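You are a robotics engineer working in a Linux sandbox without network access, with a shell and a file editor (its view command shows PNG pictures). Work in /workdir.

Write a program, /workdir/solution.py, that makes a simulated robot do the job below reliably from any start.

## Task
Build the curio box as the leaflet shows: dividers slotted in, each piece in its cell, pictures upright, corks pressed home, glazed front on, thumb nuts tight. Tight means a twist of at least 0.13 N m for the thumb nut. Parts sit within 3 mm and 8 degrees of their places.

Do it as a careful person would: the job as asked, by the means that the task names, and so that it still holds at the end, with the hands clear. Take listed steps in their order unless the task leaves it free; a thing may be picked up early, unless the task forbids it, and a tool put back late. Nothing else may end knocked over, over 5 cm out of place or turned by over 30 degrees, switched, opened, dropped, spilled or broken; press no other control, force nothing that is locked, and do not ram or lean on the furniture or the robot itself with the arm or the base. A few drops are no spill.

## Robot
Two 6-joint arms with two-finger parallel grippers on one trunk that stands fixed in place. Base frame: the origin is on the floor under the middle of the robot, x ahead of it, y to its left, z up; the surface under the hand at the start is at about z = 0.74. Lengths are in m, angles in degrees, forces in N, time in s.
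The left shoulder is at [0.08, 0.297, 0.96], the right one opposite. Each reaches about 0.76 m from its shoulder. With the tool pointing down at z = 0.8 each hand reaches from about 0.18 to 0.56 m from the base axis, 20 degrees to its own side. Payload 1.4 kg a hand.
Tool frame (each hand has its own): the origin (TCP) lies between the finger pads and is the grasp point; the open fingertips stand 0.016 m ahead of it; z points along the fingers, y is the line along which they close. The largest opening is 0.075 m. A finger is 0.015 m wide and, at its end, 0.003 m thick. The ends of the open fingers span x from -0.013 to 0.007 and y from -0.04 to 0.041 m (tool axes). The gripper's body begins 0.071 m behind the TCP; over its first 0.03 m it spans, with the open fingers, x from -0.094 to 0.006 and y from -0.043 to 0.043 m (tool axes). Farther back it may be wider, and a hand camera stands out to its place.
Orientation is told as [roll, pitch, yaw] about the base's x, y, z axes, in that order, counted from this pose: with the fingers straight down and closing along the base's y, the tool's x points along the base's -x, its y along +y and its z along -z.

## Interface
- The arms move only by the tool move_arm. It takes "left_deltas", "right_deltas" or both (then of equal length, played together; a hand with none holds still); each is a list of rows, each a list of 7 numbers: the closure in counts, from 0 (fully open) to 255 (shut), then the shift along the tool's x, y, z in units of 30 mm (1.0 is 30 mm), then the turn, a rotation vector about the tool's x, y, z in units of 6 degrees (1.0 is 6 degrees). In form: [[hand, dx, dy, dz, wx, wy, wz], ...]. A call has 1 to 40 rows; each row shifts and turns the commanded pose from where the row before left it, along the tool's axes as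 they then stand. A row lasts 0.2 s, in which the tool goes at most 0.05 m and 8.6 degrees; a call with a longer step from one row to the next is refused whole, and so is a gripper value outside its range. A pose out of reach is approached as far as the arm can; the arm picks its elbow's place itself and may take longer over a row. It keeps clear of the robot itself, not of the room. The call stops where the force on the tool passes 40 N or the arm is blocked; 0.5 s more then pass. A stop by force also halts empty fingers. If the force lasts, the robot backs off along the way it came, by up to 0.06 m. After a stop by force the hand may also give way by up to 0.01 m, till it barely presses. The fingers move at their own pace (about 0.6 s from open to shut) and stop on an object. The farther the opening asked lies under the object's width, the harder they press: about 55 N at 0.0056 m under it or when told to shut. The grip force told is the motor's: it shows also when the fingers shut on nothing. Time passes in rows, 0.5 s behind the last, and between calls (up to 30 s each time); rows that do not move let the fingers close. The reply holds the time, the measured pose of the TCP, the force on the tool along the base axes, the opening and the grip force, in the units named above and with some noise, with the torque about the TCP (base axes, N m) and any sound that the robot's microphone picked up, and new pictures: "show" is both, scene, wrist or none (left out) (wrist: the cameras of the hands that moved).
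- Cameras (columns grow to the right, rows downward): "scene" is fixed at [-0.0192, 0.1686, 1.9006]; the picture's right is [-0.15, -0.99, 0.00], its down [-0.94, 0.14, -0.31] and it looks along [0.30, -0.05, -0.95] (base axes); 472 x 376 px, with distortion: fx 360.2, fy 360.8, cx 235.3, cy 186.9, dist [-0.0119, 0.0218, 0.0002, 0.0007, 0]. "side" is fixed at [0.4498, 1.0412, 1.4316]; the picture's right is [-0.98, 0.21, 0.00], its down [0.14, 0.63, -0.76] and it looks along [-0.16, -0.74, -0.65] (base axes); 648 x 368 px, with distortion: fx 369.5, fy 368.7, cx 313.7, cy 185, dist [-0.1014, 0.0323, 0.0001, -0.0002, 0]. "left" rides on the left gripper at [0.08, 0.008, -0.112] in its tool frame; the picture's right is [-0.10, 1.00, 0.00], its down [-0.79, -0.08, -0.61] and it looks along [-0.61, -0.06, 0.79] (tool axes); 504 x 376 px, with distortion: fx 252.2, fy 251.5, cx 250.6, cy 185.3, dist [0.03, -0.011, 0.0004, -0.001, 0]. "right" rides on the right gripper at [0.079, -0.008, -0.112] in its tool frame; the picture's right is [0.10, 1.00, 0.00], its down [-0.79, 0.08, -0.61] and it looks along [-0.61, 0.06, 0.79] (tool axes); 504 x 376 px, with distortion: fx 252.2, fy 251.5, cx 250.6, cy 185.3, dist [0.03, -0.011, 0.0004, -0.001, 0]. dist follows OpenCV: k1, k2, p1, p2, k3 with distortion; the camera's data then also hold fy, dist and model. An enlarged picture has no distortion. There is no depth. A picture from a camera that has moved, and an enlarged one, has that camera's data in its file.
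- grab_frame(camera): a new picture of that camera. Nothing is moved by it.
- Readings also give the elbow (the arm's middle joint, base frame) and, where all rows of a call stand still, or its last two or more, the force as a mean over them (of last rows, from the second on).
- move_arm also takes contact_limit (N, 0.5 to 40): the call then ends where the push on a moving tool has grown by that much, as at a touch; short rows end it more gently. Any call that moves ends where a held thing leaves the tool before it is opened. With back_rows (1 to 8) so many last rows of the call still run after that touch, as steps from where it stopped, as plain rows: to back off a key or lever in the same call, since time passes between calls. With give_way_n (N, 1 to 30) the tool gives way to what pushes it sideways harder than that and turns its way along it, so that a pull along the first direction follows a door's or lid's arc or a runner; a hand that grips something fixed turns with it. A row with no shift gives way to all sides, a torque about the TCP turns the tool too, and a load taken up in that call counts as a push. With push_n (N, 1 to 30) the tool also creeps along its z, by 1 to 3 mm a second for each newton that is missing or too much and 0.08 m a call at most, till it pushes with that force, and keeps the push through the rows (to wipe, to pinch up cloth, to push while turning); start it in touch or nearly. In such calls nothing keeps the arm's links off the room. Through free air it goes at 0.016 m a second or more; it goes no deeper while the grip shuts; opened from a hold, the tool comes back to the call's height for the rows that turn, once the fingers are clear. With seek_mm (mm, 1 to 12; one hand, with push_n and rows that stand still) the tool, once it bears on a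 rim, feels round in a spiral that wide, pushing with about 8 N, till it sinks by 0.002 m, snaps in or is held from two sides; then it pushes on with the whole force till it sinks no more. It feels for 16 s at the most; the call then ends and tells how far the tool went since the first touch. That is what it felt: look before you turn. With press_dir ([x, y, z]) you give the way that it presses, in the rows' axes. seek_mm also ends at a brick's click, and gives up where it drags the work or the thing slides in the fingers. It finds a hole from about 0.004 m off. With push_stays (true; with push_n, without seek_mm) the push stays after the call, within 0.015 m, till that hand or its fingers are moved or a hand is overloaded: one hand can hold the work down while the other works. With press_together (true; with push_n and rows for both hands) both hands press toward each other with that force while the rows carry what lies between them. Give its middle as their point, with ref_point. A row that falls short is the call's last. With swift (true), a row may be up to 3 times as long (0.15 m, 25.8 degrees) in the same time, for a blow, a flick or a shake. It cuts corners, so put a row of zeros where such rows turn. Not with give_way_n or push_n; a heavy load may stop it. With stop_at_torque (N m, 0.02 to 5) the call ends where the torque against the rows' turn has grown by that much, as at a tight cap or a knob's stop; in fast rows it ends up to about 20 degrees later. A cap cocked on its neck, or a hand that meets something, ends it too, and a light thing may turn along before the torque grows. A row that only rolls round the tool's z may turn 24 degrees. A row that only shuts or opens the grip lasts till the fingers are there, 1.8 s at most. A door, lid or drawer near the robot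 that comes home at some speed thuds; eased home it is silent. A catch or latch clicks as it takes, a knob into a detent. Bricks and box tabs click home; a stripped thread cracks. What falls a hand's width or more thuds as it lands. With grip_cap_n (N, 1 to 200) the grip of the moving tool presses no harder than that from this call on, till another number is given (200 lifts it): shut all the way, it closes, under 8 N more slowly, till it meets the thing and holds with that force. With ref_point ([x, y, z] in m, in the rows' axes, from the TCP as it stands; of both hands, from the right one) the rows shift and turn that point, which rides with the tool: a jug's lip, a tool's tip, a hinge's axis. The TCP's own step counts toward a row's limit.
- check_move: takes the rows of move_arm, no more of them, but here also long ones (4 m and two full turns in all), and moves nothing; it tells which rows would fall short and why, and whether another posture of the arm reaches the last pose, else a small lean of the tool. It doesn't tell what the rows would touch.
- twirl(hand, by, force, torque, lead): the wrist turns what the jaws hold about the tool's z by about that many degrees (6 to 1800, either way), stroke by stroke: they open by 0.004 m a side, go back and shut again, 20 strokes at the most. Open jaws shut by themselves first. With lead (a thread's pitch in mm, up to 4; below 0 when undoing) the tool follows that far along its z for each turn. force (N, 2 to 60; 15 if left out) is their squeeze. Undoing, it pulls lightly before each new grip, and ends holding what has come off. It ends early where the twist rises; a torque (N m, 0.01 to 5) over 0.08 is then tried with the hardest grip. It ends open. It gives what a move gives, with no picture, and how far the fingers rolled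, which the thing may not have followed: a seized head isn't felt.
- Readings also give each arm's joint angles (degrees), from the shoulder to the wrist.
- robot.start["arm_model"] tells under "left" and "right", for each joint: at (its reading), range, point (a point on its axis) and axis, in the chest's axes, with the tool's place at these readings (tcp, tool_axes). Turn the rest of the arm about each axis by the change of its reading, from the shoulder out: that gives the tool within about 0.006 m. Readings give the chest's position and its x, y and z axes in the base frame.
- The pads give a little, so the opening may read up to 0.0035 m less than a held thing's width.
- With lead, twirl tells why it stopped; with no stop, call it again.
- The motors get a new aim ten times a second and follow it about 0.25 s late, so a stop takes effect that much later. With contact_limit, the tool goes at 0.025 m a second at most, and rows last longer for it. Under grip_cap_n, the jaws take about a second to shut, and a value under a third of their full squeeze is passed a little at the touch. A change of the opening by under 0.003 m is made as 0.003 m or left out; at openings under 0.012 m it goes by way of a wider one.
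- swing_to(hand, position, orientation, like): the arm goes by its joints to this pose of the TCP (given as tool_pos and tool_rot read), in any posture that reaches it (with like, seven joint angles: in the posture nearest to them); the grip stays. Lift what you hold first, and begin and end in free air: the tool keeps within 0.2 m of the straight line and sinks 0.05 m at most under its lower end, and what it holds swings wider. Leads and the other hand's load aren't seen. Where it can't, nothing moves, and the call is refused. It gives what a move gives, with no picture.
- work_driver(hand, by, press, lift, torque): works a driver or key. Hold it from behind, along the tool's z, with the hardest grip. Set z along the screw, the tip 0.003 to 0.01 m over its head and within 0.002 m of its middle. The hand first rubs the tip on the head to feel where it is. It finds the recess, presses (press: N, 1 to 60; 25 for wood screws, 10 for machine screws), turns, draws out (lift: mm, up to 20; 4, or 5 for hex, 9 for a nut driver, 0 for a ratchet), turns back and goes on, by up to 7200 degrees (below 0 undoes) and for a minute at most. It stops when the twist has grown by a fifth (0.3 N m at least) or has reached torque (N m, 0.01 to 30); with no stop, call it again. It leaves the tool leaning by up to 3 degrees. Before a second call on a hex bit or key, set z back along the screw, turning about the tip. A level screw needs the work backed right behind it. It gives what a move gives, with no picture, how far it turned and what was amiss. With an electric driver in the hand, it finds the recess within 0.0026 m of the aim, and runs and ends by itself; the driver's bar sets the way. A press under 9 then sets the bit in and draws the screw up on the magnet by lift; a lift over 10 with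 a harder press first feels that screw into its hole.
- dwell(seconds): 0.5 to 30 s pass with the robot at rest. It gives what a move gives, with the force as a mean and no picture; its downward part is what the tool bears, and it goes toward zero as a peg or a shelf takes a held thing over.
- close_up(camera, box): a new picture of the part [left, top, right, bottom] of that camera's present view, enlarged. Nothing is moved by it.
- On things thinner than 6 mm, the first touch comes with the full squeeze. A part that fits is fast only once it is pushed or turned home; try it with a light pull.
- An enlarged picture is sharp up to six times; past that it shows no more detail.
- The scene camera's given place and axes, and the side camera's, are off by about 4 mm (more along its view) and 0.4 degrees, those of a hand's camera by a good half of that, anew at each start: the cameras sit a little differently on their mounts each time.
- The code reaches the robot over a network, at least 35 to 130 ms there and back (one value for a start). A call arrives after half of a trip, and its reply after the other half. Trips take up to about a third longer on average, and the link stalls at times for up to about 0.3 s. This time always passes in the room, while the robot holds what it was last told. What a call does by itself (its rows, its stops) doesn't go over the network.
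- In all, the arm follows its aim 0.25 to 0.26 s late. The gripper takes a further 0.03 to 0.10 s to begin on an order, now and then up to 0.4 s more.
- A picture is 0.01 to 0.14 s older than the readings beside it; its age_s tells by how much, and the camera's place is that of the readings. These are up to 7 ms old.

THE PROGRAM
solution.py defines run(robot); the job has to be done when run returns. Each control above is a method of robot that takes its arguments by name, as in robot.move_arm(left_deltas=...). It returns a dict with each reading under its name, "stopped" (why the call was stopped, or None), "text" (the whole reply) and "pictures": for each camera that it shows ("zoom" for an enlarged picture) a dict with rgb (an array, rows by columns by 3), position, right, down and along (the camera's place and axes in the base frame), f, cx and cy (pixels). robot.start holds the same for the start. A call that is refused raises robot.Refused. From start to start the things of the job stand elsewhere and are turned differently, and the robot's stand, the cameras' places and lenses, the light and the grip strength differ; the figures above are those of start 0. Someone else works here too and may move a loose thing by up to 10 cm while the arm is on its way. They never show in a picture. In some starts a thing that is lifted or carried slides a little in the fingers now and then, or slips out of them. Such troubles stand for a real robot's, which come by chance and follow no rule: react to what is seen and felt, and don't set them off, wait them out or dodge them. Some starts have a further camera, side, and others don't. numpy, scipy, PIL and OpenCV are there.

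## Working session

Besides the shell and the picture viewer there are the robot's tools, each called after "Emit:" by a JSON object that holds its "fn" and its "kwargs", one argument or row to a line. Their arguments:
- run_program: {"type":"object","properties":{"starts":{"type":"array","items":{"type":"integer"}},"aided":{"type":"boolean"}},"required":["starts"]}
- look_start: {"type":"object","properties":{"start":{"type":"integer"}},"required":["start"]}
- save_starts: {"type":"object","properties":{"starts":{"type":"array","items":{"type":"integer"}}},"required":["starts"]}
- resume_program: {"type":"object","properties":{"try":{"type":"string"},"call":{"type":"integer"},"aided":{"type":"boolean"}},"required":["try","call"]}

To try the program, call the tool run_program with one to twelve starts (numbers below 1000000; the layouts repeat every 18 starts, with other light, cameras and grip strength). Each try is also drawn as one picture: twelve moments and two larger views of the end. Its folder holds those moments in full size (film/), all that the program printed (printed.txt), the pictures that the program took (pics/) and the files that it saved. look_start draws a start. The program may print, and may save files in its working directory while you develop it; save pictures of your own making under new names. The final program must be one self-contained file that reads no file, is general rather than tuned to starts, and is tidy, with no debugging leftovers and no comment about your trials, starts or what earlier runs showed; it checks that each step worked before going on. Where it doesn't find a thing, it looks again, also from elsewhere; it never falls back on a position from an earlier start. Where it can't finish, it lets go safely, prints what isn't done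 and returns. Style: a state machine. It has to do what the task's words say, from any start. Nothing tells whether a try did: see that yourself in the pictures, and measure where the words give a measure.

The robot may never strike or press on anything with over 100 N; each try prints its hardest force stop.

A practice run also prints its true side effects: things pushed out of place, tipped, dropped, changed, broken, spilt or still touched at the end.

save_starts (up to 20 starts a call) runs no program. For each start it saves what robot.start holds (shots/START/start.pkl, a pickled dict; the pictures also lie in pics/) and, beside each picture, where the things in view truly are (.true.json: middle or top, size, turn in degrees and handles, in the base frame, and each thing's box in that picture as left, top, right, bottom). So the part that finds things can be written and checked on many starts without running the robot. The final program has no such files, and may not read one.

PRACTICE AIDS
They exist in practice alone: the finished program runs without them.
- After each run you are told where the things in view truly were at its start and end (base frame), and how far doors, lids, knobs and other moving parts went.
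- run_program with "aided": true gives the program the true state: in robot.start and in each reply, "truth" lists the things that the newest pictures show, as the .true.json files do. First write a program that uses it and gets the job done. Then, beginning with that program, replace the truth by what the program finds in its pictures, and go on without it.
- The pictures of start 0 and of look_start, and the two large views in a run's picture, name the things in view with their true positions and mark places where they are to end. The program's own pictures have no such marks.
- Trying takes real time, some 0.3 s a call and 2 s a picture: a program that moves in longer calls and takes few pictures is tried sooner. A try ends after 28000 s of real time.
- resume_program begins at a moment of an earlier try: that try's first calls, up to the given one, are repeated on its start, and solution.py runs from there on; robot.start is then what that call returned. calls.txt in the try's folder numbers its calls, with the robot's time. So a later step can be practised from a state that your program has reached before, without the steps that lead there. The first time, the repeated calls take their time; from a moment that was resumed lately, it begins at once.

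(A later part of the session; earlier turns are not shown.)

```bash
cd /workdir && cat src/pb_job.py
```

```text
# ---------------------------------------------------------------------------------------------
# The job

PARKED = {side: np.array([sign * 80, 5, 94, 72, 0, 0]) * DEG for side, sign in zip(SIDES, (1, -1))}


def calibration_views(arm, case, terrain, count):
    """Joint readings, as different as can be, at which the hand's camera shows the case."""
    views = []
    for yaw, lean, bank, distance, x in itertools.product((0, -35, 35, -70, 70), (20, 0, 40), (0, -20, 20),
                                                          (0.22, 0.19, 0.26), (0, -0.06, 0.06)):
        axes = pointing(bearing(arm.side, case[:3, 3]) + yaw * DEG, lean * DEG, bank * DEG)
        pose = looking_at(arm, apply(case, [x, 0, 0.02]), axes, distance)
        q = arm.angles(pose)
        if arm.slack(q) > 4 * DEG and terrain.clearance(body_points(arm, q) - UP * 0.03, 12):
            views.append(q)
    chosen = views[:1]
    while len(chosen) < min(count, len(views)):
        chosen.append(max(views, key=lambda q: norm((chosen - q) * [3, 2, 1.5, 1, 1, 0.6]).min()))
    return chosen


def learn_from_view(arm, known):
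    """Takes the case and the fingers in the hand's picture into the calibration, which has had `known` such views."""
    calibration, picture, best = arm.calibration, arm.picture(), None
    for roll in (0, -3, 3, -6, 6) if known < 3 else (0,):
        start = picture.pose @ at(yaw=roll * DEG) @ inv(picture.pose) @ calibration.case()
        fit = Fit([picture], start, CASE, [TABLE, arm.hand()], [0.02] * 3 + [0.1] * 3, axes=arm.pose,
                  reach=56 if known < 2 else 30, rounds=(8, 6, 4, 3, 2, 2))
        best = fit if best is None or fit.score > best.score else best
        if best.score > 0.75:
            break
    note("  view", known, best.score, best.count, inv(arm.pose) @ best.pose @ inv(calibration.case()) @ arm.pose)  #D
    keep("view", picture, best, [TABLE, arm.hand()], best.score < 0.65)  #D
    if best.score < 0.65 or not calibration.update(arm.side, arm.q, best, calibration.case, [0.5 * MM] * 3 + [0.1 * DEG] * 3):
        return False
    picture.pose, ends, roots = arm.camera, finger_models(75, FINGER), finger_models(75)
    fit = Fit([picture], arm.pose, ends[:6] + ends[8:14], [TABLE, (arm.pose, roots[6:8] + roots[14:] + [PALM])],
              [0.004] * 3 + [0.002] * 3, reach=0 if known else 12)
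    note("  fingers", fit.score, inv(arm.pose) @ fit.pose)  #D
    if fit.score > 0.6:
        calibration.update(arm.side, arm.q, fit, lambda state: calibration.tool(arm.side, arm.q, state),
                           [0.3 * MM] * 3 + [5 * DEG] * 3)
    return True


class Job:
    """The state machine. Each state does one step, checks it, and returns the next state.

    `part` is the part in work, `route` its way, and `held` its pose in the tool's frame while it is in the jaws.
    """
    TRIES = 20

    def __init__(self, robot):
        self.robot, self.bench, self.calibration = robot, Bench(robot), Calibration()
        self.arms = [Arm(robot, side, self.calibration) for side in SIDES]
        self.part, self.route, self.held, self.origin, self.calibrated = self.bench.parts[0], None, None, None, False

    def run(self):
        state = self.survey
        state = resumed(self, state)  #D
        while state:
            try:
                entered(self, state)  #D
                state = state()
            except (Trouble, self.robot.Refused) as trouble:
                print(f"{self.part.name}: {trouble}")
                note("TROUBLE", self.part.name, str(trouble))  #D
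                self.part.failed += [self.route] * (state in (self.approach, self.drag, self.grip, self.put_down, self.insert))
                state = self.retry(self.recover) if state != self.finish else None
            except Exception:  #D
                state = crashed(self)  #D
        undone = [part.name for part in self.bench.parts if not part.done]
        print("Not done: " + ", ".join(undone) if undone else "The curio box is built.")

    def retry(self, state, count=1):
        """Counts a try at the part in work, and leads on to this state while tries are left."""
        self.part.tries += count
        return state if self.part.tries <= self.TRIES else self.finish

    def other(self, arm):
        return self.arms[arm is self.arms[0]]

    def swing(self, arm, q):
        waypoints = plan_swing(arm, q, self.bench.terrain(), self.other(arm))
        if waypoints is None:
            raise Trouble(f"the {arm.side} arm has no free way")
        arm.swing(*waypoints, pause=2)

    def go(self, arm, pose):
        self.swing(arm, arm.angles(pose))

    def park(self, *arms):
        for arm in sorted(arms, key=lambda arm: -arm.pose[2, 3]):
            if np.abs(arm.q - PARKED[arm.side]).max() > 8 * DEG:
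                self.swing(arm, PARKED[arm.side])
            if not arm.in_step or norm((arm.command - arm.reading)[:3, 3]) > 0.012:
                arm.get_in_step()

    def look_from(self, arm, pose):
        self.park(self.other(arm))
        arm.jaws(0.075)
        self.go(arm, pose)

    def look_again(self, arms, points):
        """Brings a hand's camera to another view of these points, a new one with each try. Returns its arm, if there is one."""
        options = viewpoints(arms, points, self.bench.terrain(self.part))[:12]
        if not options:
            return None
        arm, pose = options[5 * self.part.tries % len(options)]
        self.look_from(arm, pose)
        return arm

    def hover(self):
        route = self.route
        self.park(self.other(route.arm))
        route.arm.jaws(0 if route.deed == "drag" else self.part.opening(route.touch), grip_cap_n=200)
        self.go(route.arm, raised(self.part.pose @ route.touch, 0.07 if route.deed == "drag" else HOVER))

    def take_hold(self):
        """Comes down on the part and shuts the jaws on it."""
        part, route, arm = self.part, self.route, self.route.arm
        self.origin = part.pose @ route.touch
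        arm.settle(raised(self.origin, 0.027), 1.5 * MM, 3 * MM)
        arm.nudge(self.origin, pause=1)
        arm.settle(self.origin, 1.2 * MM)
        note("  at grip", inv(self.origin) @ arm.pose, arm.force)  #D
        arm.jaws(0, grip_cap_n=40 if part.small else 200)
        note("  shut", arm.width / MM, arm.reply[arm.side + "_finger_force"], inv(self.origin) @ arm.pose, arm.force)  #D
        if not self.holds() or arm.width > part.width(route.grip) + 3 * MM:
            raise Trouble("the jaws haven't shut on it")

    def holds(self):
        return self.route.arm.width > max(self.part.width(self.route.grip) - 5 * MM, MM)

    def let_go(self, pose, opening=16 * MM):
        """Opens the jaws on a part that stands at this pose, and draws the hand up."""
        arm = self.route.arm
        arm.swing(inverse(arm.side, blend(arm.command, arm.reading, 0.7)))
        arm.jaws(max(arm.width + RELEASE + MM, opening))
        self.part.pose, self.held, arm.load = pose, None, NO_LOAD
        arm.line(raised(arm.pose, 0.06))

    def follow_case(self, before):
        """Keeps the route's end in the case, which stood at `before`."""
        if self.bench.in_case(self.bench.case @ inv(before) @ self.route.end):
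            self.route = self.route._replace(end=self.bench.case @ inv(before) @ self.route.end)

    def inspect(self, goal, arm=None):
        """Makes sure that the part has this pose in the case. Looks from where this arm is, and from other sides if need be."""
        part, poses = self.part, []
        top = apply(goal, part.points[part.points[:, 2] > part.points[:, 2].max() - MM]) + 3 * MM * UP
        for _ in range(4):
            arm = arm or self.look_again(self.arms, top)
            pose = arm and self.bench.in_place(arm, part, goal)
            note("  true", true_of(part.name, part.pose))  #D
            if pose is not None and norm(apply(pose, part.points) - apply(goal, part.points)).max() < 3.5 * MM:
                return
            poses += [pose] * (pose is not None)
            part.tries, arm = part.tries + 1, None
            if len(poses) == 2:
                break
        part.pose, part.placed = poses[-1] if poses else None, False
        raise Trouble("it isn't in its place")

    # The states

    def survey(self):
        self.park(*self.arms)
        self.bench.survey(self.arms)
        if not self.calibrated:
            return self.calibrate
        return self.search if self.bench.missing() else self.choose

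    def calibrate(self):
        bench = self.bench
        self.calibration.expect_case(bench.case)
        for arm in self.arms:
            self.park(self.other(arm))
            known = 0
            for q in calibration_views(arm, bench.case, bench.terrain(), 12):
                if known < 7:
                    self.swing(arm, q)
                    arm.swing(pause=6 if known < 2 else 0)
                    known += learn_from_view(arm, known)
            if known < 4:
                raise Trouble(f"the {arm.side} camera doesn't show the case")
        note("calibrated", inv(bench.case) @ self.calibration.case(), self.calibration.state[:20] / MM, self.calibration.state[20:40] / MM)  #D
        bench.move_all(self.calibration.case() @ inv(bench.case))
        self.calibrated = True
        return self.search if bench.missing() else self.choose

    def search(self):
        """Looks with the hands' cameras for the parts that the scene camera doesn't show."""
        bench = self.bench
        for points in bench.blind_spots():
            wanted = [part for part in bench.missing() if part.small]
            for arm, pose in viewpoints(self.arms, points, bench.terrain())[:1] if wanted else ():
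                self.look_from(arm, pose)
                picture = arm.picture()
                area = points[:, :2].mean(0) + np.array([[-0.15], [0.15]])
                view = Overview([picture], area, [PLATE, arm.hand(), (bench.leaflet, EASEL)])
                view.keep_to(bench.mat)
                view.hide(bench.covers(), 3)
                note("  search", points.mean(0) / MM, len(points))  #D
                keep("search", picture)  #D
                bench.assign(view, wanted)
        if bench.missing():
            bench.checked = [(pose, name) for pose, name in bench.checked if name]
        return self.choose

    def choose(self):
        """Takes up the next part of the leaflet, and of several like pieces the one that is easiest to get."""
        bench = self.bench
        waiting = [part for part in bench.parts if not part.done]
        if not waiting:
            return self.finish
        part = waiting[0]
        if part.name == "short divider":
            part = max((twin for twin in waiting if twin.name == part.name), key=lambda twin: gap_xy(bench.case @ twin.goal, bench.rack))
        self.part = part
        if part.placed:
            return self.press if part.kind == "cork" else self.screw
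        pieces = [twin for twin in waiting if twin.name == part.name and twin.pose is not None]
        if not pieces or bench.disturbed():
            return self.retry(self.survey)
        stages, routes = bench.stages(part), {}
        for piece in pieces:
            router = Router(self.arms, part, bench.case @ part.goal, bench.terrain(piece))
            route = router.best(piece.pose, stages)
            if route is None and part.small and not any(routes.values()):
                route = plan_drag(self.arms, part, piece.pose, router)
            note("  route", piece.pose[:2, 3] / MM, route and (route.cost, route.deed, route.arm.side, np.arccos(-route.grip[2, 2]) / DEG, route.grip[0, 3] / MM, np.arcsin(route.touch[2, 1]) / DEG, route.end[:2, 3] / MM))  #D
            routes[piece] = route
        stock, handle = [piece for piece in pieces if piece in bench.stock()], None
        if stock and (astray(bench.rack, bench.home) or not all(routes.values())):
            handle = min(bench.stock(), key=lambda piece: piece.pose[0, 3] + abs((inv(bench.rack) @ piece.pose)[0, 3]))
            if not any(route for piece, route in routes.items() if piece is not handle):
                shift = plan_shift(self.arms, bench, handle, [piece for piece in stock if piece is not handle] or stock)
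                note("  shift", shift and (shift.cost, inv(bench.home) @ shift.end @ inv(handle.pose) @ bench.rack, np.arcsin(shift.touch[2, 1]) / DEG))  #D
                if shift:
                    self.part, self.route = handle, shift
                    return self.approach
        options = [(route.cost - 20 * bench.in_case(piece.pose) + 50 * (route.deed == "drag" or piece is handle), route, piece)
                   for piece, route in routes.items() if route]
        if not options:
            print(f"{part.name}: it is out of reach")
            return self.retry(self.survey, 3)
        _, self.route, piece = min(options, key=lambda option: option[0])
        part.pose, piece.pose = piece.pose, part.pose
        return self.approach

    def approach(self):
        """Brings the hand over the part and measures it, from a second side if need be."""
        bench, part, route, arm, expected = self.bench, self.part, self.route, self.route.arm, self.part.pose
        self.hover()
        found = bench.locate(arm, part)
        away = found is None and self.look_again([arm], apply(expected, part.outline[::1 + len(part.outline) // 12]))
        if away:
            found = bench.locate(arm, part)
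        if found is None:
            if part.small:
                bench.checked.append((expected, None))
                part.pose = None
            return self.retry(self.survey)
        if found is not part or gap_yaw(part.pose, expected) > 12 * DEG or arm.slack(arm.angles(part.pose @ route.touch)) < DEG:
            return self.retry(self.choose)
        if away:
            self.hover()
        return {"drag": self.drag, "shift": self.shift}.get(route.deed, self.grip)

    def drag(self):
        """Draws a far part nearer, with a light touch on its far edge."""
        part, arm = self.part, self.route.arm
        start, way = part.pose @ self.route.touch, (self.route.end - part.pose)[:3, 3] * [1, 1, 0]
        note("  true", true_at(part.name, part.pose, self.robot))  #D
        arm.line(raised(start, 0.02))
        arm.settle(raised(start, 0.008), MM, 2 * MM)
        note("  at drag", inv(start) @ arm.pose, arm.force)  #D
        press = 3
        arm.swing(*(arm.leaning(arm.angles(start), FINGERTIP, -UP * force) for force in np.linspace(0, press, 5)), pause=2)
        note("  touch", (arm.pose[:3, 3] - start[:3, 3]) / MM, arm.force, true_at(part.name, part.pose, self.robot))  #D
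        before = arm.pose
        for share in np.arange(1, 4) / 3:
            arm.swing(*(arm.leaning(arm.angles(shifted(start, way * s)), FINGERTIP, -UP * press) for s in np.linspace(share - 1 / 3, share, 5)[1:]))
            note("  pulled", (arm.pose[:3, 3] - start[:3, 3]) / MM, arm.force, true_at(part.name, part.pose, self.robot))  #D
            keep("pull", arm.picture())  #D
        part.pose = levelled(shifted(part.pose, arm.pose[:3, 3] - before[:3, 3]))
        arm.line(raised(arm.pose, 0.01), raised(arm.pose, 0.06), step=15 * MM)
        note("  dragged", true_at(part.name, part.pose, self.robot))  #D
        return self.retry(self.choose)

    def shift(self):
        """Slides the rack over the mat, holding it by one of its dividers."""
        bench, part, route, arm = self.bench, self.part, self.route, self.route.arm
        seat, end = inv(bench.rack) @ part.pose, route.end @ route.touch
        end = shifted(end, (route.end - end @ inv(route.grip))[:3, 3] * [1, 1, 0] - 2 * MM * UP)
        self.take_hold()
        note("  rack truth", true_rack(self.robot))  #D
        arm.line(end, step=8 * MM, turn=2 * DEG)
        arm.settle(end, 2 * MM, 4 * MM, 3)
        note("  shifted", inv(end) @ arm.pose, arm.force, arm.width / MM, true_rack(self.robot))  #D
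        bench.move_rack(levelled(arm.pose @ inv(route.grip) @ inv(seat)))
        self.let_go(part.pose, 24 * MM)
        if not bench.find_rack(arm.picture(), [arm.hand()]):
            raise Trouble("the rack isn't where it was put")
        note("  rack truth", true_rack(self.robot))  #D
        return self.retry(self.choose)

    def grip(self):
        """Takes the part, lifts it and measures how it sits in the fingers."""
        bench, part, route, arm = self.bench, self.part, self.route, self.route.arm
        racked = part in bench.stock()
        self.take_hold()
        self.held = part.pinched(inv(arm.pose) @ part.pose, route.grip[:3, 1])
        part.pose, arm.load = None, apply(self.held, part.outline)
        if part.small:
            self.measure_held([0.002, 0.0005, 0.002, 0.01, 0.004, 0.01], (-4, -2, 2, 4))
        arm.line(raised(self.origin, HOVER + 0.012), step=10 * MM)
        if part.small:
            self.measure_held([0.001, 0.0005, 0.001, 0.01, 0.004, 0.01], ())
        if not self.holds():
            raise Trouble("it hasn't come along")
        if racked:
            bench.find_rack(arm.picture(), [arm.hand(), (arm.pose @ self.held, part.bulk)])
        return self.carry()

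    def carry(self):
        return self.put_down if self.route.deed == "stage" and self.part.small else self.insert

    def measure_held(self, sigma, depths):
        arm = self.route.arm
        fit = self.bench.close_fit(arm, arm.picture(), arm.pose, self.part, arm.pose @ self.held, sigma, depths=depths)
        note("  held", fit.score, fit.count, inv(arm.pose) @ fit.pose @ inv(self.held), "ideal", inv(arm.pose) @ fit.pose @ self.route.grip)  #D
        if fit.score > 0.45:
            self.held = inv(arm.pose) @ fit.pose

    def put_down(self):
        """Sets the part on the mat, from where it is taken again with another grip or by the other hand."""
        arm = self.route.arm
        target = self.route.end @ inv(self.held)
        self.go(arm, raised(target, HOVER))
        arm.settle(raised(target, 0.012), 2 * MM, 3 * MM)
        arm.settle(raised(target, -0.003), 2 * MM, MM, 4)
        note("  down", inv(target) @ arm.pose, arm.force)  #D
        self.let_go(levelled(arm.pose @ self.held))
        return self.retry(self.choose)

    def insert(self):
        """Brings the part over its place and feeds it in."""
        bench, part, route, arm = self.bench, self.part, self.route, self.route.arm
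        helper = None if part.small else self.other(arm)
        self.go(arm, raised(route.end, max(0.065, part.entry - part.goal[2, 3] + 0.04)) @ inv(self.held))
        tool, before = bench.sight(arm, [(arm.pose @ self.held, part.bulk)])[1], bench.case
        note("  over", inv(tool) @ arm.pose, bench.score)  #D
        if gap_xy(tool, arm.pose) > 5 * MM:
            bench.follow_case(arm, tool)
            self.follow_case(before)
        insertion = Insertion(bench, arm, helper, part, self.held, self.route.end)
        if helper:
            stand = insertion.helper_pose(bench.terrain())
            if stand is None:
                insertion.helper = None
            else:
                helper.jaws(0.075)
                self.go(helper, stand)
        insertion.straighten()
        seated = insertion.slot_in() if part.kind == "divider" else insertion.drop_in()
        self.held = insertion.held
        if not seated:
            if part.small:
                self.route = route._replace(deed="stage", end=self.origin @ inv(route.touch))
            raise Trouble("it doesn't go in")
        if part.kind == "nut":
            return self.start_nut
        self.let_go(insertion.goal)
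        return self.check if route.deed == "insert" else self.retry(self.choose)

    def check(self):
        """Looks whether the part has stayed in its place."""
        part = self.part
        self.inspect(self.bench.case @ part.goal, self.route.arm)
        part.pose, part.placed, part.done = self.bench.case @ part.goal, True, part.kind != "cork"
        return self.choose

    def press(self):
        """Presses a cork home."""
        bench, cork = self.bench, self.part
        top, terrain, options = apply(cork.pose, [0, 0, 0.016]), bench.terrain(), []
        for arm, lean, yaw in itertools.product(self.arms, (15, 25, 35), (0, -25, 25)):
            axes = pointing(bearing(arm.side, top) + yaw * DEG, lean * DEG)
            pose = frame(axes, top - axes @ FINGERTIP)
            options.append((strain(arm, raised(pose, 0.004), 0, terrain) + 0.2 * lean + 0.1 * abs(yaw) + (arm is not self.route.arm), arm, pose))
        cost, arm, pose = min(options, key=lambda option: option[0])
        note("  press with", cost, arm.side, np.arccos(-pose[2, 2]) / DEG, arm.angles(pose) / DEG)  #D
        if cost == np.inf:
            raise Trouble("no hand gets at it")
        self.park(self.other(arm))
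        arm.jaws(0, grip_cap_n=200)
        self.go(arm, raised(pose, HOVER))
        if not press_cork(bench, arm, pose):
            raise Trouble("it hasn't gone home")
        cork.goal = at(*cork.goal[:2, 3], CORK_HOME * MM)
        cork.pose, cork.done = bench.case @ cork.goal, True
        return self.choose

    def start_nut(self):
        """Gives a nut its first turn before the jaws let go of it."""
        bench, nut, arm = self.bench, self.part, self.route.arm
        self.held, arm.load, nut.pose, nut.placed = None, NO_LOAD, bench.case @ nut.goal, True
        bench.follow_case(arm, bench.sight(arm)[1])
        screwing = Screwing(bench, arm, nut, self.route.grip)
        if screwing.grasp():
            screwing.turn()
        screwing.back()
        return self.tighten(screwing)

    def screw(self):
        """Comes back to a nut that should be on its stud."""
        arm = self.route.arm
        self.inspect(self.part.pose)
        screwing = Screwing(self.bench, arm, self.part, self.route.grip)
        start = screwing.tool_at(0)
        self.park(self.other(arm))
        arm.jaws(NUT_OPENING)
        self.go(arm, raised(start, HOVER))
        arm.line(raised(start, 0.012))
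        arm.settle(start)
        return self.tighten(screwing)

    def tighten(self, screwing):
        nut, arm, unseen = self.part, screwing.arm, 0
        for _ in range(int(3600 * DEG / screwing.angle)):
            unseen = 0 if screwing.measure() else unseen + 1
            if unseen > 3 or not screwing.grasp():
                raise Trouble("it isn't seen on its stud" if unseen else "the jaws have missed it")
            if screwing.turn():
                arm.jaws(NUT_OPENING)
                nut.goal = at(*nut.goal[:2, 3], NUT_SEATED * MM)
                nut.pose, nut.done = self.bench.case @ nut.goal, True
                arm.line(raised(arm.pose, 0.06), pause=2)
                arm.get_in_step()
                return self.choose
            screwing.back()
        raise Trouble("it doesn't get tight")

    def recover(self):
        """Draws the hands up. A part that is still held goes on its way; else the bench is surveyed anew."""
        if self.held is not None and not self.holds():
            self.held, self.route.arm.load = None, NO_LOAD
        for arm in sorted(self.arms, key=lambda arm: -arm.pose[2, 3]):
            with contextlib.suppress(Trouble):
                if arm.pose[2, 3] < TABLE_Z + 0.11:
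                    if arm.closure == 255 and arm.width > MM and not len(arm.load):
                        arm.jaws(arm.width + 0.012)
                    arm.line(raised(arm.pose, 0.05))
                self.park(arm)
        if self.held is None:
            return self.survey
        self.park(*self.arms)
        before = self.bench.case
        self.bench.find_case(self.bench.scene(), [PLATE] + [arm_body(arm) for arm in self.arms])
        self.follow_case(before)
        return self.carry()

    def finish(self):
        """Puts back what is still held, and takes the hands clear."""
        if self.held is not None:
            self.go(self.route.arm, raised(self.origin, HOVER))
            self.route.arm.settle(raised(self.origin, 0.015))
            self.route.arm.settle(self.origin, 1.5 * MM, tries=3)
            self.let_go(self.route.arm.pose @ self.held)
        self.park(*self.arms)


def run(robot):
    robot = Logged(robot)  #D
    Job(robot).run()
```

```bash
cd /workdir && cat src/p5_space.py src/p6_parts.py
```

```text
# ---------------------------------------------------------------------------------------------
# Free space

class Terrain:
    """A height map of what stands on the table, widened by several margins. Well beyond the mat, all counts as taken."""
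    MARGINS = (1, 2, 4, 7, 12)
    ORIGIN, SHAPE = np.array([0.0, -0.8]), (1000, 1700)

    def __init__(self, bodies, leaflet=on_table(0.8, 0), mat=np.array([[0.9, -0.8], [0.9, 0.9]])):
        heights = np.zeros(self.SHAPE, np.uint8)
        footprints = [apply(pose, solid.corners()) for pose, solids in bodies for solid in solids]
        footprints += [apply(leaflet, block_hull((x, 200), (-215, 215), (0, (x + 4) * 1.73)).corners())
                       for x in range(0, 150, 4)]
        for corners in sorted(footprints, key=lambda corners: corners[:, 2].max()):
            outline = cv2.convexHull(np.round((corners[:, :2] - self.ORIGIN)[:, ::-1] / MM * 8).astype(np.int32))
            cv2.fillConvexPoly(heights, outline, min((corners[:, 2].max() - TABLE_Z) / MM, 255), shift=3)
        heights[:165, 360:1240] = 123
        for shoulder in SHOULDER.values():
            cv2.circle(heights, np.round((shoulder[:2] - self.ORIGIN)[::-1] / MM).astype(int).tolist(), 64, 254, -1)
        right, left = (mat[:, 1].min() - 0.12 - self.ORIGIN[1]) / MM, (mat[:, 1].max() + 0.12 - self.ORIGIN[1]) / MM
        heights[240:, :max(int(right), 0)] = heights[240:, int(left):] = 210
        heights[int(max(mat[:, 0].max(), leaflet[0, 3] + 0.19) / MM) + 10:] = 255
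        self.maps = [cv2.dilate(heights, cv2.getStructuringElement(cv2.MORPH_ELLIPSE, (2 * m + 1, 2 * m + 1)))
                     for m in self.MARGINS]

    def clearance(self, points, least=0):
        """The widest margin, in mm, by which all points stay beside what is higher than they are."""
        i, j = np.clip(np.round((points[:, :2] - self.ORIGIN) / MM), 0, np.subtract(self.SHAPE, 1)).astype(int).T
        height = np.minimum((points[:, 2] - TABLE_Z) / MM, 255)
        for margin, heights in list(zip(self.MARGINS, self.maps))[::-1]:
            if margin >= least and (height > heights[i, j]).all():
                return margin
        return 0

    def shows(self, eye, point):
        """Whether the line of sight passes over everything."""
        return self.clearance(np.linspace(point, eye, 40)) > 0


@functools.lru_cache(maxsize=None)
def hand_points(width_mm):
    """Points on the hand in the tool frame; those far from the fingertips stand out by a margin."""
    fingers = np.vstack([hull.edges()[0] for hull in finger_models(width_mm)])
    fingers[:, 0] *= np.where((fingers[:, 0] < 0) & (fingers[:, 2] < 0), 1.18, 1)
    points = [fingers[fingers[:, 2] > -30 * MM], fingers[::6]]
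    points += [part for hull in (PALM, WRIST, CAMERA) for part in (hull.edges()[0], hull.corners())]
    return np.vstack(points)


def arm_points(arm, q):
    """Points under the forearm and the wrist."""
    places = forward(arm.side, arm.true(q))[1]
    spine = np.vstack([np.linspace(places[2], places[3], 6), places[4]])
    return (spine[:, None] + 0.035 * np.array([[1, 0, -1], [-1, 0, -1], [0, 1, -1], [0, -1, -1]])).reshape(-1, 3)


def body_points(arm, q, droop=0.0):
    """Points on the hand, its load and the arm at these joint readings. The load hangs from the grip with this slope."""
    tool = arm.calibration.tool(arm.side, q)
    load = apply(tool, arm.load)
    load[:, 2] -= droop * norm(load[:, :2] - tool[:2, 3])
    return np.vstack([apply(tool, hand_points(int(arm.width / MM))[::3]), load, arm_points(arm, q)])


def arm_body(arm):
    """The whole arm as a body that hides things."""
    places = forward(arm.side, arm.true(arm.q))[1]
    cube = block_hull(*[(-45, 45)] * 3).corners()
    links = [Hull(np.vstack([a + cube, b + cube]) / MM) for a, b in zip(places[1:], places[2:])]
    return np.eye(4), links + [Posed(arm.pose, solid) for solid in arm.hand()[1] + [WRIST, CAMERA]]


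def plan_swing(arm, goal, terrain, other, droop=0.5):
    """Joint waypoints from where the arm is to `goal`, drawn back as far as it takes to pass freely.
    Where there is room, they allow for a load that tips in the fingers."""
    others = cKDTree(body_points(other, other.q))

    def apart(points):
        return others.query(points[::4], distance_upper_bound=0.1)[0].min()

    def free(a, b):
        count = int(np.abs(b - a).max() / (3 * DEG)) + 2
        for k in range(1, count):
            q = a + (b - a) * k / count
            away = min(np.abs(q - arm.q).max(), np.abs(q - goal).max())
            room, world = 15 * MM * min(1.0, away / (12 * DEG)), body_points(arm, q, droop * min(1.0, away / (20 * DEG)))
            if apart(world) < berth:
                return False
            if not terrain.clearance(world - UP * room, least=7 if room > 14 * MM else 1):
                return False
        return True

    def retreats(q):
        """Places to draw back to from these joint readings: straight up, or by the shoulder."""
        up = [arm.angles(raised(arm.calibration.tool(arm.side, q), height)) for height in (0.04, 0.08, 0.13)]
        back = [np.clip(q + angle * DEG * np.array([0, -1, 0.45, 0.4, 0, 0]), JOINT_LOW + 0.17, JOINT_HIGH - 0.17)
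                for angle in (12, 24, 40, 60, 80)]
        return [q] + [via for via in up + back if arm.slack(via) > 2 * DEG and free(q, via)]

    berth = min(0.07, *(0.85 * apart(body_points(arm, q)) for q in (arm.q, goal)))
    if free(arm.q, goal):
        return [goal]
    routes = [[arm.q, a, b, goal] for a, b in itertools.product(retreats(arm.q), retreats(goal))]
    for _, a, b, _ in sorted(routes, key=lambda route: np.abs(np.diff(route, axis=0)).max(1).sum()):
        if free(a, b):
            return [via for via in (a, b) if via is not arm.q and via is not goal] + [goal]
    return plan_swing(arm, goal, terrain, other, droop - 0.25) if droop and len(arm.load) else None


def looking_at(arm, point, axes, distance, row=-0.25):
    """The tool pose with these axes that shows the point over the fingertips."""
    mount = arm.calibration.mounts[arm.side]
    return frame(axes, point - axes @ apply(mount, np.array([0, row, 1]) * distance))


def bearing(side, point):
    return np.arctan2(point[1] - SHOULDER[side][1], point[0] - SHOULDER[side][0])


def viewpoints(arms, points, terrain):
    """Arms and tool poses whose camera shows these points, the best first."""
    middle, options = points.mean(0), []
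    for arm, yaw, lean, distance in itertools.product(arms, (0, -25, 25, -50, 50), (25, 10, 40, 55), (0.2, 0.27, 0.36)):
        pose = looking_at(arm, middle, pointing(bearing(arm.side, middle) + yaw * DEG, lean * DEG), distance)
        q = arm.angles(pose)
        if arm.slack(q) > 4 * DEG and terrain.clearance(body_points(arm, q) - UP * 0.025, 12):
            eye = (pose @ arm.calibration.mounts[arm.side])[:3, 3]
            seen = np.mean([terrain.shows(eye, point) for point in points])
            options.append((seen - distance + 0.5 * unit(eye - middle)[2] - 0.1 * abs(q[0]), arm, pose))
    return [option[1:] for option in sorted(options, key=lambda option: -option[0])]


# ---------------------------------------------------------------------------------------------
# The parts, and ways to grip and move them

HOVER, RELEASE = 45 * MM, 7 * MM
ROUND = np.arange(24) * 15 * DEG
LEANS = np.array([20, 10, 30, 0, 40, -10, 48, -20]) * DEG
FINGERTIP = np.array([5, 0, 16]) * MM
PALM_EDGES, PLATE_CORNER = PALM.edges()[0], np.array([0.184, np.inf, TABLE_Z + 0.13])
NUT_OPENING, NUT_CAUGHT, NUT_SEATED, CORK_HOME = 32 * MM, 53.1, 48.4, 23.5


class Part:
    """One piece of the kit. `goal` is its pose in the case, `entry` the height at which it meets its seat,
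    `tips` how far over its foot the fingertips stay, and `turns` the turns that leave it the same."""

    def __init__(self, name, solids, goal, entry, tips, widths, turns, bulk=None):
        self.name, self.kind, self.solids, self.bulk = name, name.split()[-1], solids, bulk or solids
        self.goal, self.entry, self.tips = at(*np.array(goal[:3]) * MM, *goal[3:]), entry * MM, tips * MM
        self.widths, self.turns = np.array(widths) * MM, turns
        self.small = self.kind not in ("divider", "front")
        self.points = np.vstack([solid.corners() for solid in self.bulk])
        self.outline = self.points[::4] if self.small else np.vstack([solid.edges(np.ones(3))[0] for solid in solids])[::4]
        self.middle = (self.points.min(0) + self.points.max(0)) / 2
        self.pose, self.placed, self.done, self.tries, self.failed = None, False, False, 0, []

    def dislike(self, arm, grip):
        """What speaks against holding it like this, after the routes that have failed."""
        return sum(0.7 + 1.5 * (abs(route.grip[2, 2] - grip[2, 2]) < 0.01) for route in self.failed if route.arm is arm)

    def width(self, grip):
        return grip[:2, 1] ** 2 @ self.widths / norm(grip[:2, 1]) ** 2

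    def opening(self, grip):
        """How wide the jaws come down on it."""
        return self.width(grip) + 14 * MM * (1 + abs(grip[2, 1]))

    def around(self, pose, factor):
        return apply(pose, (self.points - self.middle) * factor + self.middle)

    def pinched(self, held, across):
        """Its pose in the tool's frame, squared up and centred by the jaws, which close along `across` in its frame."""
        if self.kind != "front":
            held = frame(rot(np.cross(held[:3, :3] @ across, [0, 1, 0]))) @ held
        return shifted(held, [0, -apply(held, self.middle)[1], 0])

    def grips(self, banks=(0, -4, 4)):
        """Ways to hold it: how little each is liked, the tool's pose in the part's frame as it closes, and the
        pose that it has afterwards. These differ where a banked hand takes a divider that then tips into line."""
        yaws = np.arange(4) * np.pi / 2 if self.kind == "block" else [0.0]
        shifts = np.array([0, -0.25, 0.25, -0.5, 0.5, -0.72, 0.72]) * self.points[:, 0].max()
        for yaw, lean, shift, bank in itertools.product(yaws, LEANS, *((shifts, banks) if self.kind == "divider" else ([0], [0]))):
            cost = ((lean - 15 * DEG) / (25 * DEG)) ** 2 + (shift / 0.04) ** 2 + 0.3 * (len(yaws) > 1 and np.cos(yaw) > 0.5)
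            grip, pivot = grip_at(yaw, lean, self.tips, shift), at(z=self.tips + 5 * MM)
            yield cost + abs(bank) / 2, pivot @ frame(rot_x(bank * DEG)) @ inv(pivot) @ grip, grip


def grip_at(yaw, lean, tips, shift=0.0):
    """The tool over a point on the x axis, with the lowest corner of its fingertips at the height `tips`."""
    axes = pointing(yaw, lean)
    height = tips + 5 * MM * np.cos(lean) + 6 * MM * abs(np.sin(lean))
    return frame(axes, np.array([shift, 0, height]) - axes[:, 2] * 11 * MM)


def kit():
    """The parts in the leaflet's order."""
    both = np.array([0, np.pi])
    parts = [Part("long divider", LONG_DIVIDER, (0, 0, FLOOR), RIM, 22, (3, 3), both)]
    parts += [Part("short divider", SHORT_DIVIDER, (x, 0, FLOOR, np.pi / 2), RIM, 22, (3, 3), both) for x in (-64, 0, 64)]
    parts += [Part(f"{name} jar", jar_model(colour), (*CELLS[f"{name} jar"], FLOOR), SEAT_TOP, 9, (28, 28), ROUND, GLASS)
              for name, colour in PIGMENT.items()]
    parts += [Part("cork", CORK, (*CELLS[f"{name} jar"], CORK_HOME + 1.7), FLOOR + 23, 8, (23, 23), ROUND)
              for name in PIGMENT]
    parts += [Part(f"{name} reel", reel_model(colour), (*CELLS[f"{name} reel"], FLOOR), PEG_TOP, 10, (25, 25), ROUND)
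              for name, colour in THREAD.items()]
    parts += [Part(f"{name} block", [slab(30, 40, 0, 26, colour, dim(colour, 0.65), step=2 * MM)],
                   (*CELLS[f"{name} block"], FLOOR), SEAT_TOP, 10, (30, 40), [0.0]) for name, colour in PAINT.items()]
    parts += [Part("glazed front", FRONT, (0, 0, RIM), STUD_TOP, 11, (20, 20), both)]
    parts += [Part("thumb nut", NUT, (x, y, NUT_CAUGHT), STUD_TOP + 1, 4.5, (20, 20), ROUND) for x, y in STUDS]
    return parts


def strain(arm, pose, opening, terrain, rise=HOVER):
    """How awkward it is to come down to this tool pose with this opening; infinite where it can't be done."""
    q = inverse(arm.side, pose)
    if (q < JOINT_LOW).any() or (q > JOINT_HIGH).any() or (apply(pose, PALM_EDGES) < PLATE_CORNER).all(1).any():
        return np.inf
    q = arm.angles(pose)
    room = arm.slack(q)
    room = min(room, arm.slack(arm.angles(raised(pose, rise)))) if room > 3 * DEG else room
    if room < 3 * DEG:
        return np.inf
    clearance = terrain.clearance(np.vstack([apply(pose, hand_points(int(opening / MM))), arm_points(arm, q)]))
    return 15 * DEG / room + 5 / clearance + 0.3 * q[5] ** 2 + q[0] ** 4 if clearance else np.inf


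def easiest(arm, poses, opening, terrain):
    return min(((strain(arm, pose, opening, terrain), pose) for pose in poses), key=lambda option: option[0])


def stroke(arm, nut, grip, terrain):
    """The cost of screwing down a nut with this grip, the tool's pose as a stroke begins, and the stroke's angle."""
    ahead = bearing(arm.side, nut[:3, 3]) + np.arctan2(grip[0, 1], grip[1, 1])
    poses = [at(*nut[:3, 3], ahead + a * DEG) @ grip for a in range(100, -101, -10)]
    good = "".join("x" if strain(arm, pose, NUT_OPENING, terrain, 0.03) < 5.5 else " " for pose in poses)
    longest = max(good.split(" "), key=len)
    if len(longest) < 5:
        return np.inf, poses[0], 0.0
    return 60 / (len(longest) - 1) - 3, poses[good.index(longest)], (len(longest) - 1) * 10 * DEG


class Route(NamedTuple):
    """One handling of a part: the tool's pose in the part's frame as it takes hold and afterwards, and the part's
    pose at the end. The `deed` is to "insert" it, to "stage" it on its way there, to "drag" it nearer, or to "shift"
    the rack by it."""
    cost: float
    deed: str
    arm: Arm
    touch: np.ndarray
    grip: np.ndarray
    end: np.ndarray = None


def cheapest(routes):
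    return min((route for route in routes if route.cost < np.inf), key=lambda route: route.cost, default=None)


def nearest_arm(arms, pose):
    return min(arms, key=lambda arm: norm(pose[:2, 3] - SHOULDER[arm.side][:2]))


class Router:
    """Finds the easiest way to get a part from where it is to its goal."""
    EASY, DETOUR = 9.0, 4.0

    def __init__(self, arms, part, goal, terrain):
        self.part, self.terrain = part, terrain
        self.ways = [(arm, cost + part.dislike(arm, grip), touch, grip) for arm in arms for cost, touch, grip in part.grips()]
        ends = {}
        for arm, _, _, grip in self.ways:
            if (arm, grip.tobytes()) not in ends:
                ends[arm, grip.tobytes()] = (stroke(arm, goal, grip, terrain)[:2] if part.kind == "nut"
                                             else self.reach(arm, goal, grip, part.width(grip) + RELEASE))
        self.ends = [ends[arm, grip.tobytes()] for arm, _, _, grip in self.ways]

    def reach(self, arm, pose, grip, opening=None):
        poses = [pose @ at(yaw=turn) @ grip for turn in self.part.turns]
        return easiest(arm, poses, opening or self.part.opening(grip), self.terrain)

    def picks(self, pose):
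        """For each way of holding, the route that lifts the part from this pose and leads nowhere yet."""
        routes = []
        for arm, cost, touch, grip in self.ways:
            effort, tool = self.reach(arm, pose, touch)
            if effort < np.inf and self.part.small:
                eye = (raised(tool, HOVER) @ arm.calibration.mounts[arm.side])[:3, 3]
                effort += 5 * (not self.terrain.shows(eye, apply(pose, self.part.middle)))
            turn = inv(pose) @ tool @ inv(touch)
            routes.append(Route(cost + effort, "insert", arm, turn @ touch, turn @ grip))
        return routes

    def best(self, pose, stages):
        """The best route from this pose, by way of one of the `stages` if need be; None if there is none."""
        picks = self.picks(pose)
        best = min((pick._replace(cost=pick.cost + cost, end=tool @ inv(pick.grip)) for pick, (cost, tool) in zip(picks, self.ends)),
                   key=lambda route: route.cost)
        firsts = sorted((pick for pick in picks if pick.cost < np.inf), key=lambda pick: pick.cost)[:4 if self.part.small else None]
        lasts = sorted(((way[1] + end[0], way[0], way[3]) for way, end in zip(self.ways, self.ends)
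                        if end[0] < np.inf and np.allclose(way[2], way[3])), key=lambda last: last[0])[:4]
        for stage in stages if best.cost > self.EASY and firsts and lasts else ():
            rest = self.DETOUR + 3 * gap_xy(stage, pose) + min(
                cost + self.reach(arm, stage, grip)[0] for cost, arm, grip in lasts)
            for first in firsts:
                if first.cost + rest < best.cost:
                    cost, tool = self.reach(first.arm, stage, first.grip)
                    if first.cost + cost + rest < best.cost:
                        best = first._replace(cost=first.cost + cost + rest, deed="stage", end=tool @ inv(first.grip))
        return cheapest([best])


def plan_drag(arms, part, pose, router):
    """The best way to draw a part nearer, with the shut fingertips hooked over its top edge; None if there is none."""
    arm = nearest_arm(arms, pose)
    ahead, rim = bearing(arm.side, pose[:3, 3]), apply(frame(pose[:3, :3]), part.points)
    rim = rim[rim[:, 2] > rim[:, 2].max() - 0.5 * MM]
    sides = ConvexHull(rim[:, :2]).equations
    footprint = apply(pose, np.vstack([solid.edges(np.ones(3))[0] for solid in part.bulk]) * [1, 1, 0] + 2 * MM * UP)
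    options = []
    for aside, length in itertools.product(np.outer((20, 40, 55, 65, 73, 80), (1, -1)).ravel().tolist() + [0], (0.02, 0.035, 0.05, 0.07)):
        outward, way = toward(ahead + aside * DEG), -toward(ahead + np.clip(aside, -60, 60) * DEG)
        if not all(router.terrain.clearance(footprint + way * gone, 4) for gone in np.arange(0.01, length + 0.005, 0.005)):
            continue
        end = shifted(pose, way * length)
        later = min(12 + 100 * (norm(end[:2, 3] - SHOULDER[arm.side][:2]) - 0.6), *(pick.cost for pick in router.picks(end)))
        side = max(sides, key=lambda side: side[:2] @ outward[:2] / -side[2])
        edge = pose[:3, 3] + outward * -side[2] / (side[:2] @ outward[:2]) + UP * rim[0, 2]
        for lean, roll, overhang in itertools.product((45, 52, 58, 63, 65, 68), (-60, 60, -90, 90), (6, 4)):
            axes = pointing(ahead, lean * DEG) @ rot_z(roll * DEG)
            corner = 1 if abs(roll) < 80 else np.clip(-3 * side[:2] @ axes[:2, 0], -1, 1)
            tool = frame(axes, edge - axes @ [6.5 * corner, -2.5 * np.sign(roll), 16 - overhang] * MM)
            effort = max(strain(arm, shifted(tool, way * gone), 0, router.terrain, 0.03) for gone in (0, length / 2, length))
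            cost = later + effort + 2 * (6 - overhang) + (aside / 40) ** 2 + 20 * length + part.dislike(arm, tool)
            options.append(Route(cost, "drag", arm, inv(pose) @ tool, inv(pose) @ tool, end))
    return cheapest(options)


def astray(pose, home, share=1.0):
    return gap_xy(pose, home) > 0.043 * share or gap_yaw(pose, home) > 26.5 * DEG * share


def plan_shift(arms, bench, handle, wanted):
    """The least move of the rack after which the dividers, or at least a `wanted` one, can be lifted straight out;
    None if there is none. The last divider has to leave the rack near its home."""
    arm, stock, terrain = nearest_arm(arms, bench.rack), bench.stock(), bench.terrain(rack=False)
    outline = RACK[0].edges(None)[0] * [1, 1, 0] + 2 * MM * UP
    spare = at(*toward(bearing(arm.side, bench.rack[:3, 3])) * 4 * MM)
    holds, beside = {}, {part: Terrain([(bench.rack, RACK)] + [(other.pose, other.bulk) for other in stock if other is not part])
                         for part in stock}
    for part in stock:
        routers = [Router([arm], part, bench.case @ twin.goal, terrain) for twin in bench.parts if twin.name == part.name and not twin.done]
        ways = [way for way, *ends in zip(routers[0].ways, *(router.ends for router in routers)) if min(end[0] for end in ends) < np.inf]
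        tools = (part.pose @ at(yaw=turn) @ way[2] for way in ways for turn in part.turns)
        holds[part] = [inv(bench.rack) @ tool for tool in tools if beside[part].clearance(apply(tool, hand_points(18)), 2)]

    @functools.lru_cache(maxsize=None)
    def frees(move, part):
        return all(any(strain(arm, spare @ racks[move] @ at(yaw=turn * DEG) @ hold, 18 * MM, terrain) < np.inf for hold in holds[part])
                   for turn in (-2.5, 2.5))

    def distance(rack):
        return (sum(share * (gap_xy(rack, pose) + 0.09 * gap_yaw(rack, pose)) for share, pose in ((1, bench.rack), (0.5, bench.home)))
                + 0.08 * astray(rack, bench.home, 0.91))

    racks = sorted((shifted(bench.home, [x * MM, y * MM, 0]) @ at(yaw=turn * DEG)
                    for x in range(-91, 8, 7) for y in range(-60, 61, 15) for turn in range(-48, 49, 4)), key=distance)
    racks = [rack for rack in racks if len(stock) > 1 or not astray(rack, bench.home, 0.91)]
    for (need, parts), (move, rack) in itertools.product(((all, stock), (any, wanted)), enumerate(racks)):
        path = [blend(bench.rack, rack, share) for share in np.linspace(1, 0, 7)]
        if all(terrain.clearance(apply(pose, outline), 4) for pose in path[:-2]) and need(frees(move, part) for part in parts):
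            seats, options = [pose @ inv(bench.rack) @ handle.pose for pose in path[::3]], []
            for (cost, touch, grip), turn in itertools.product(handle.grips(range(-28, 29, 7)), handle.turns):
                touch, grip = at(yaw=turn) @ touch, at(yaw=turn) @ grip
                for seat in seats:
                    cost += strain(arm, seat @ touch, handle.opening(touch), terrain) / 3 if cost < np.inf else 0
                if cost < np.inf and beside[handle].clearance(apply(handle.pose @ touch, hand_points(int(handle.opening(touch) / MM))), 2):
                    options.append(Route(cost, "shift", arm, touch, grip, seats[0]))
            if options:
                return cheapest(options)
    return None
```

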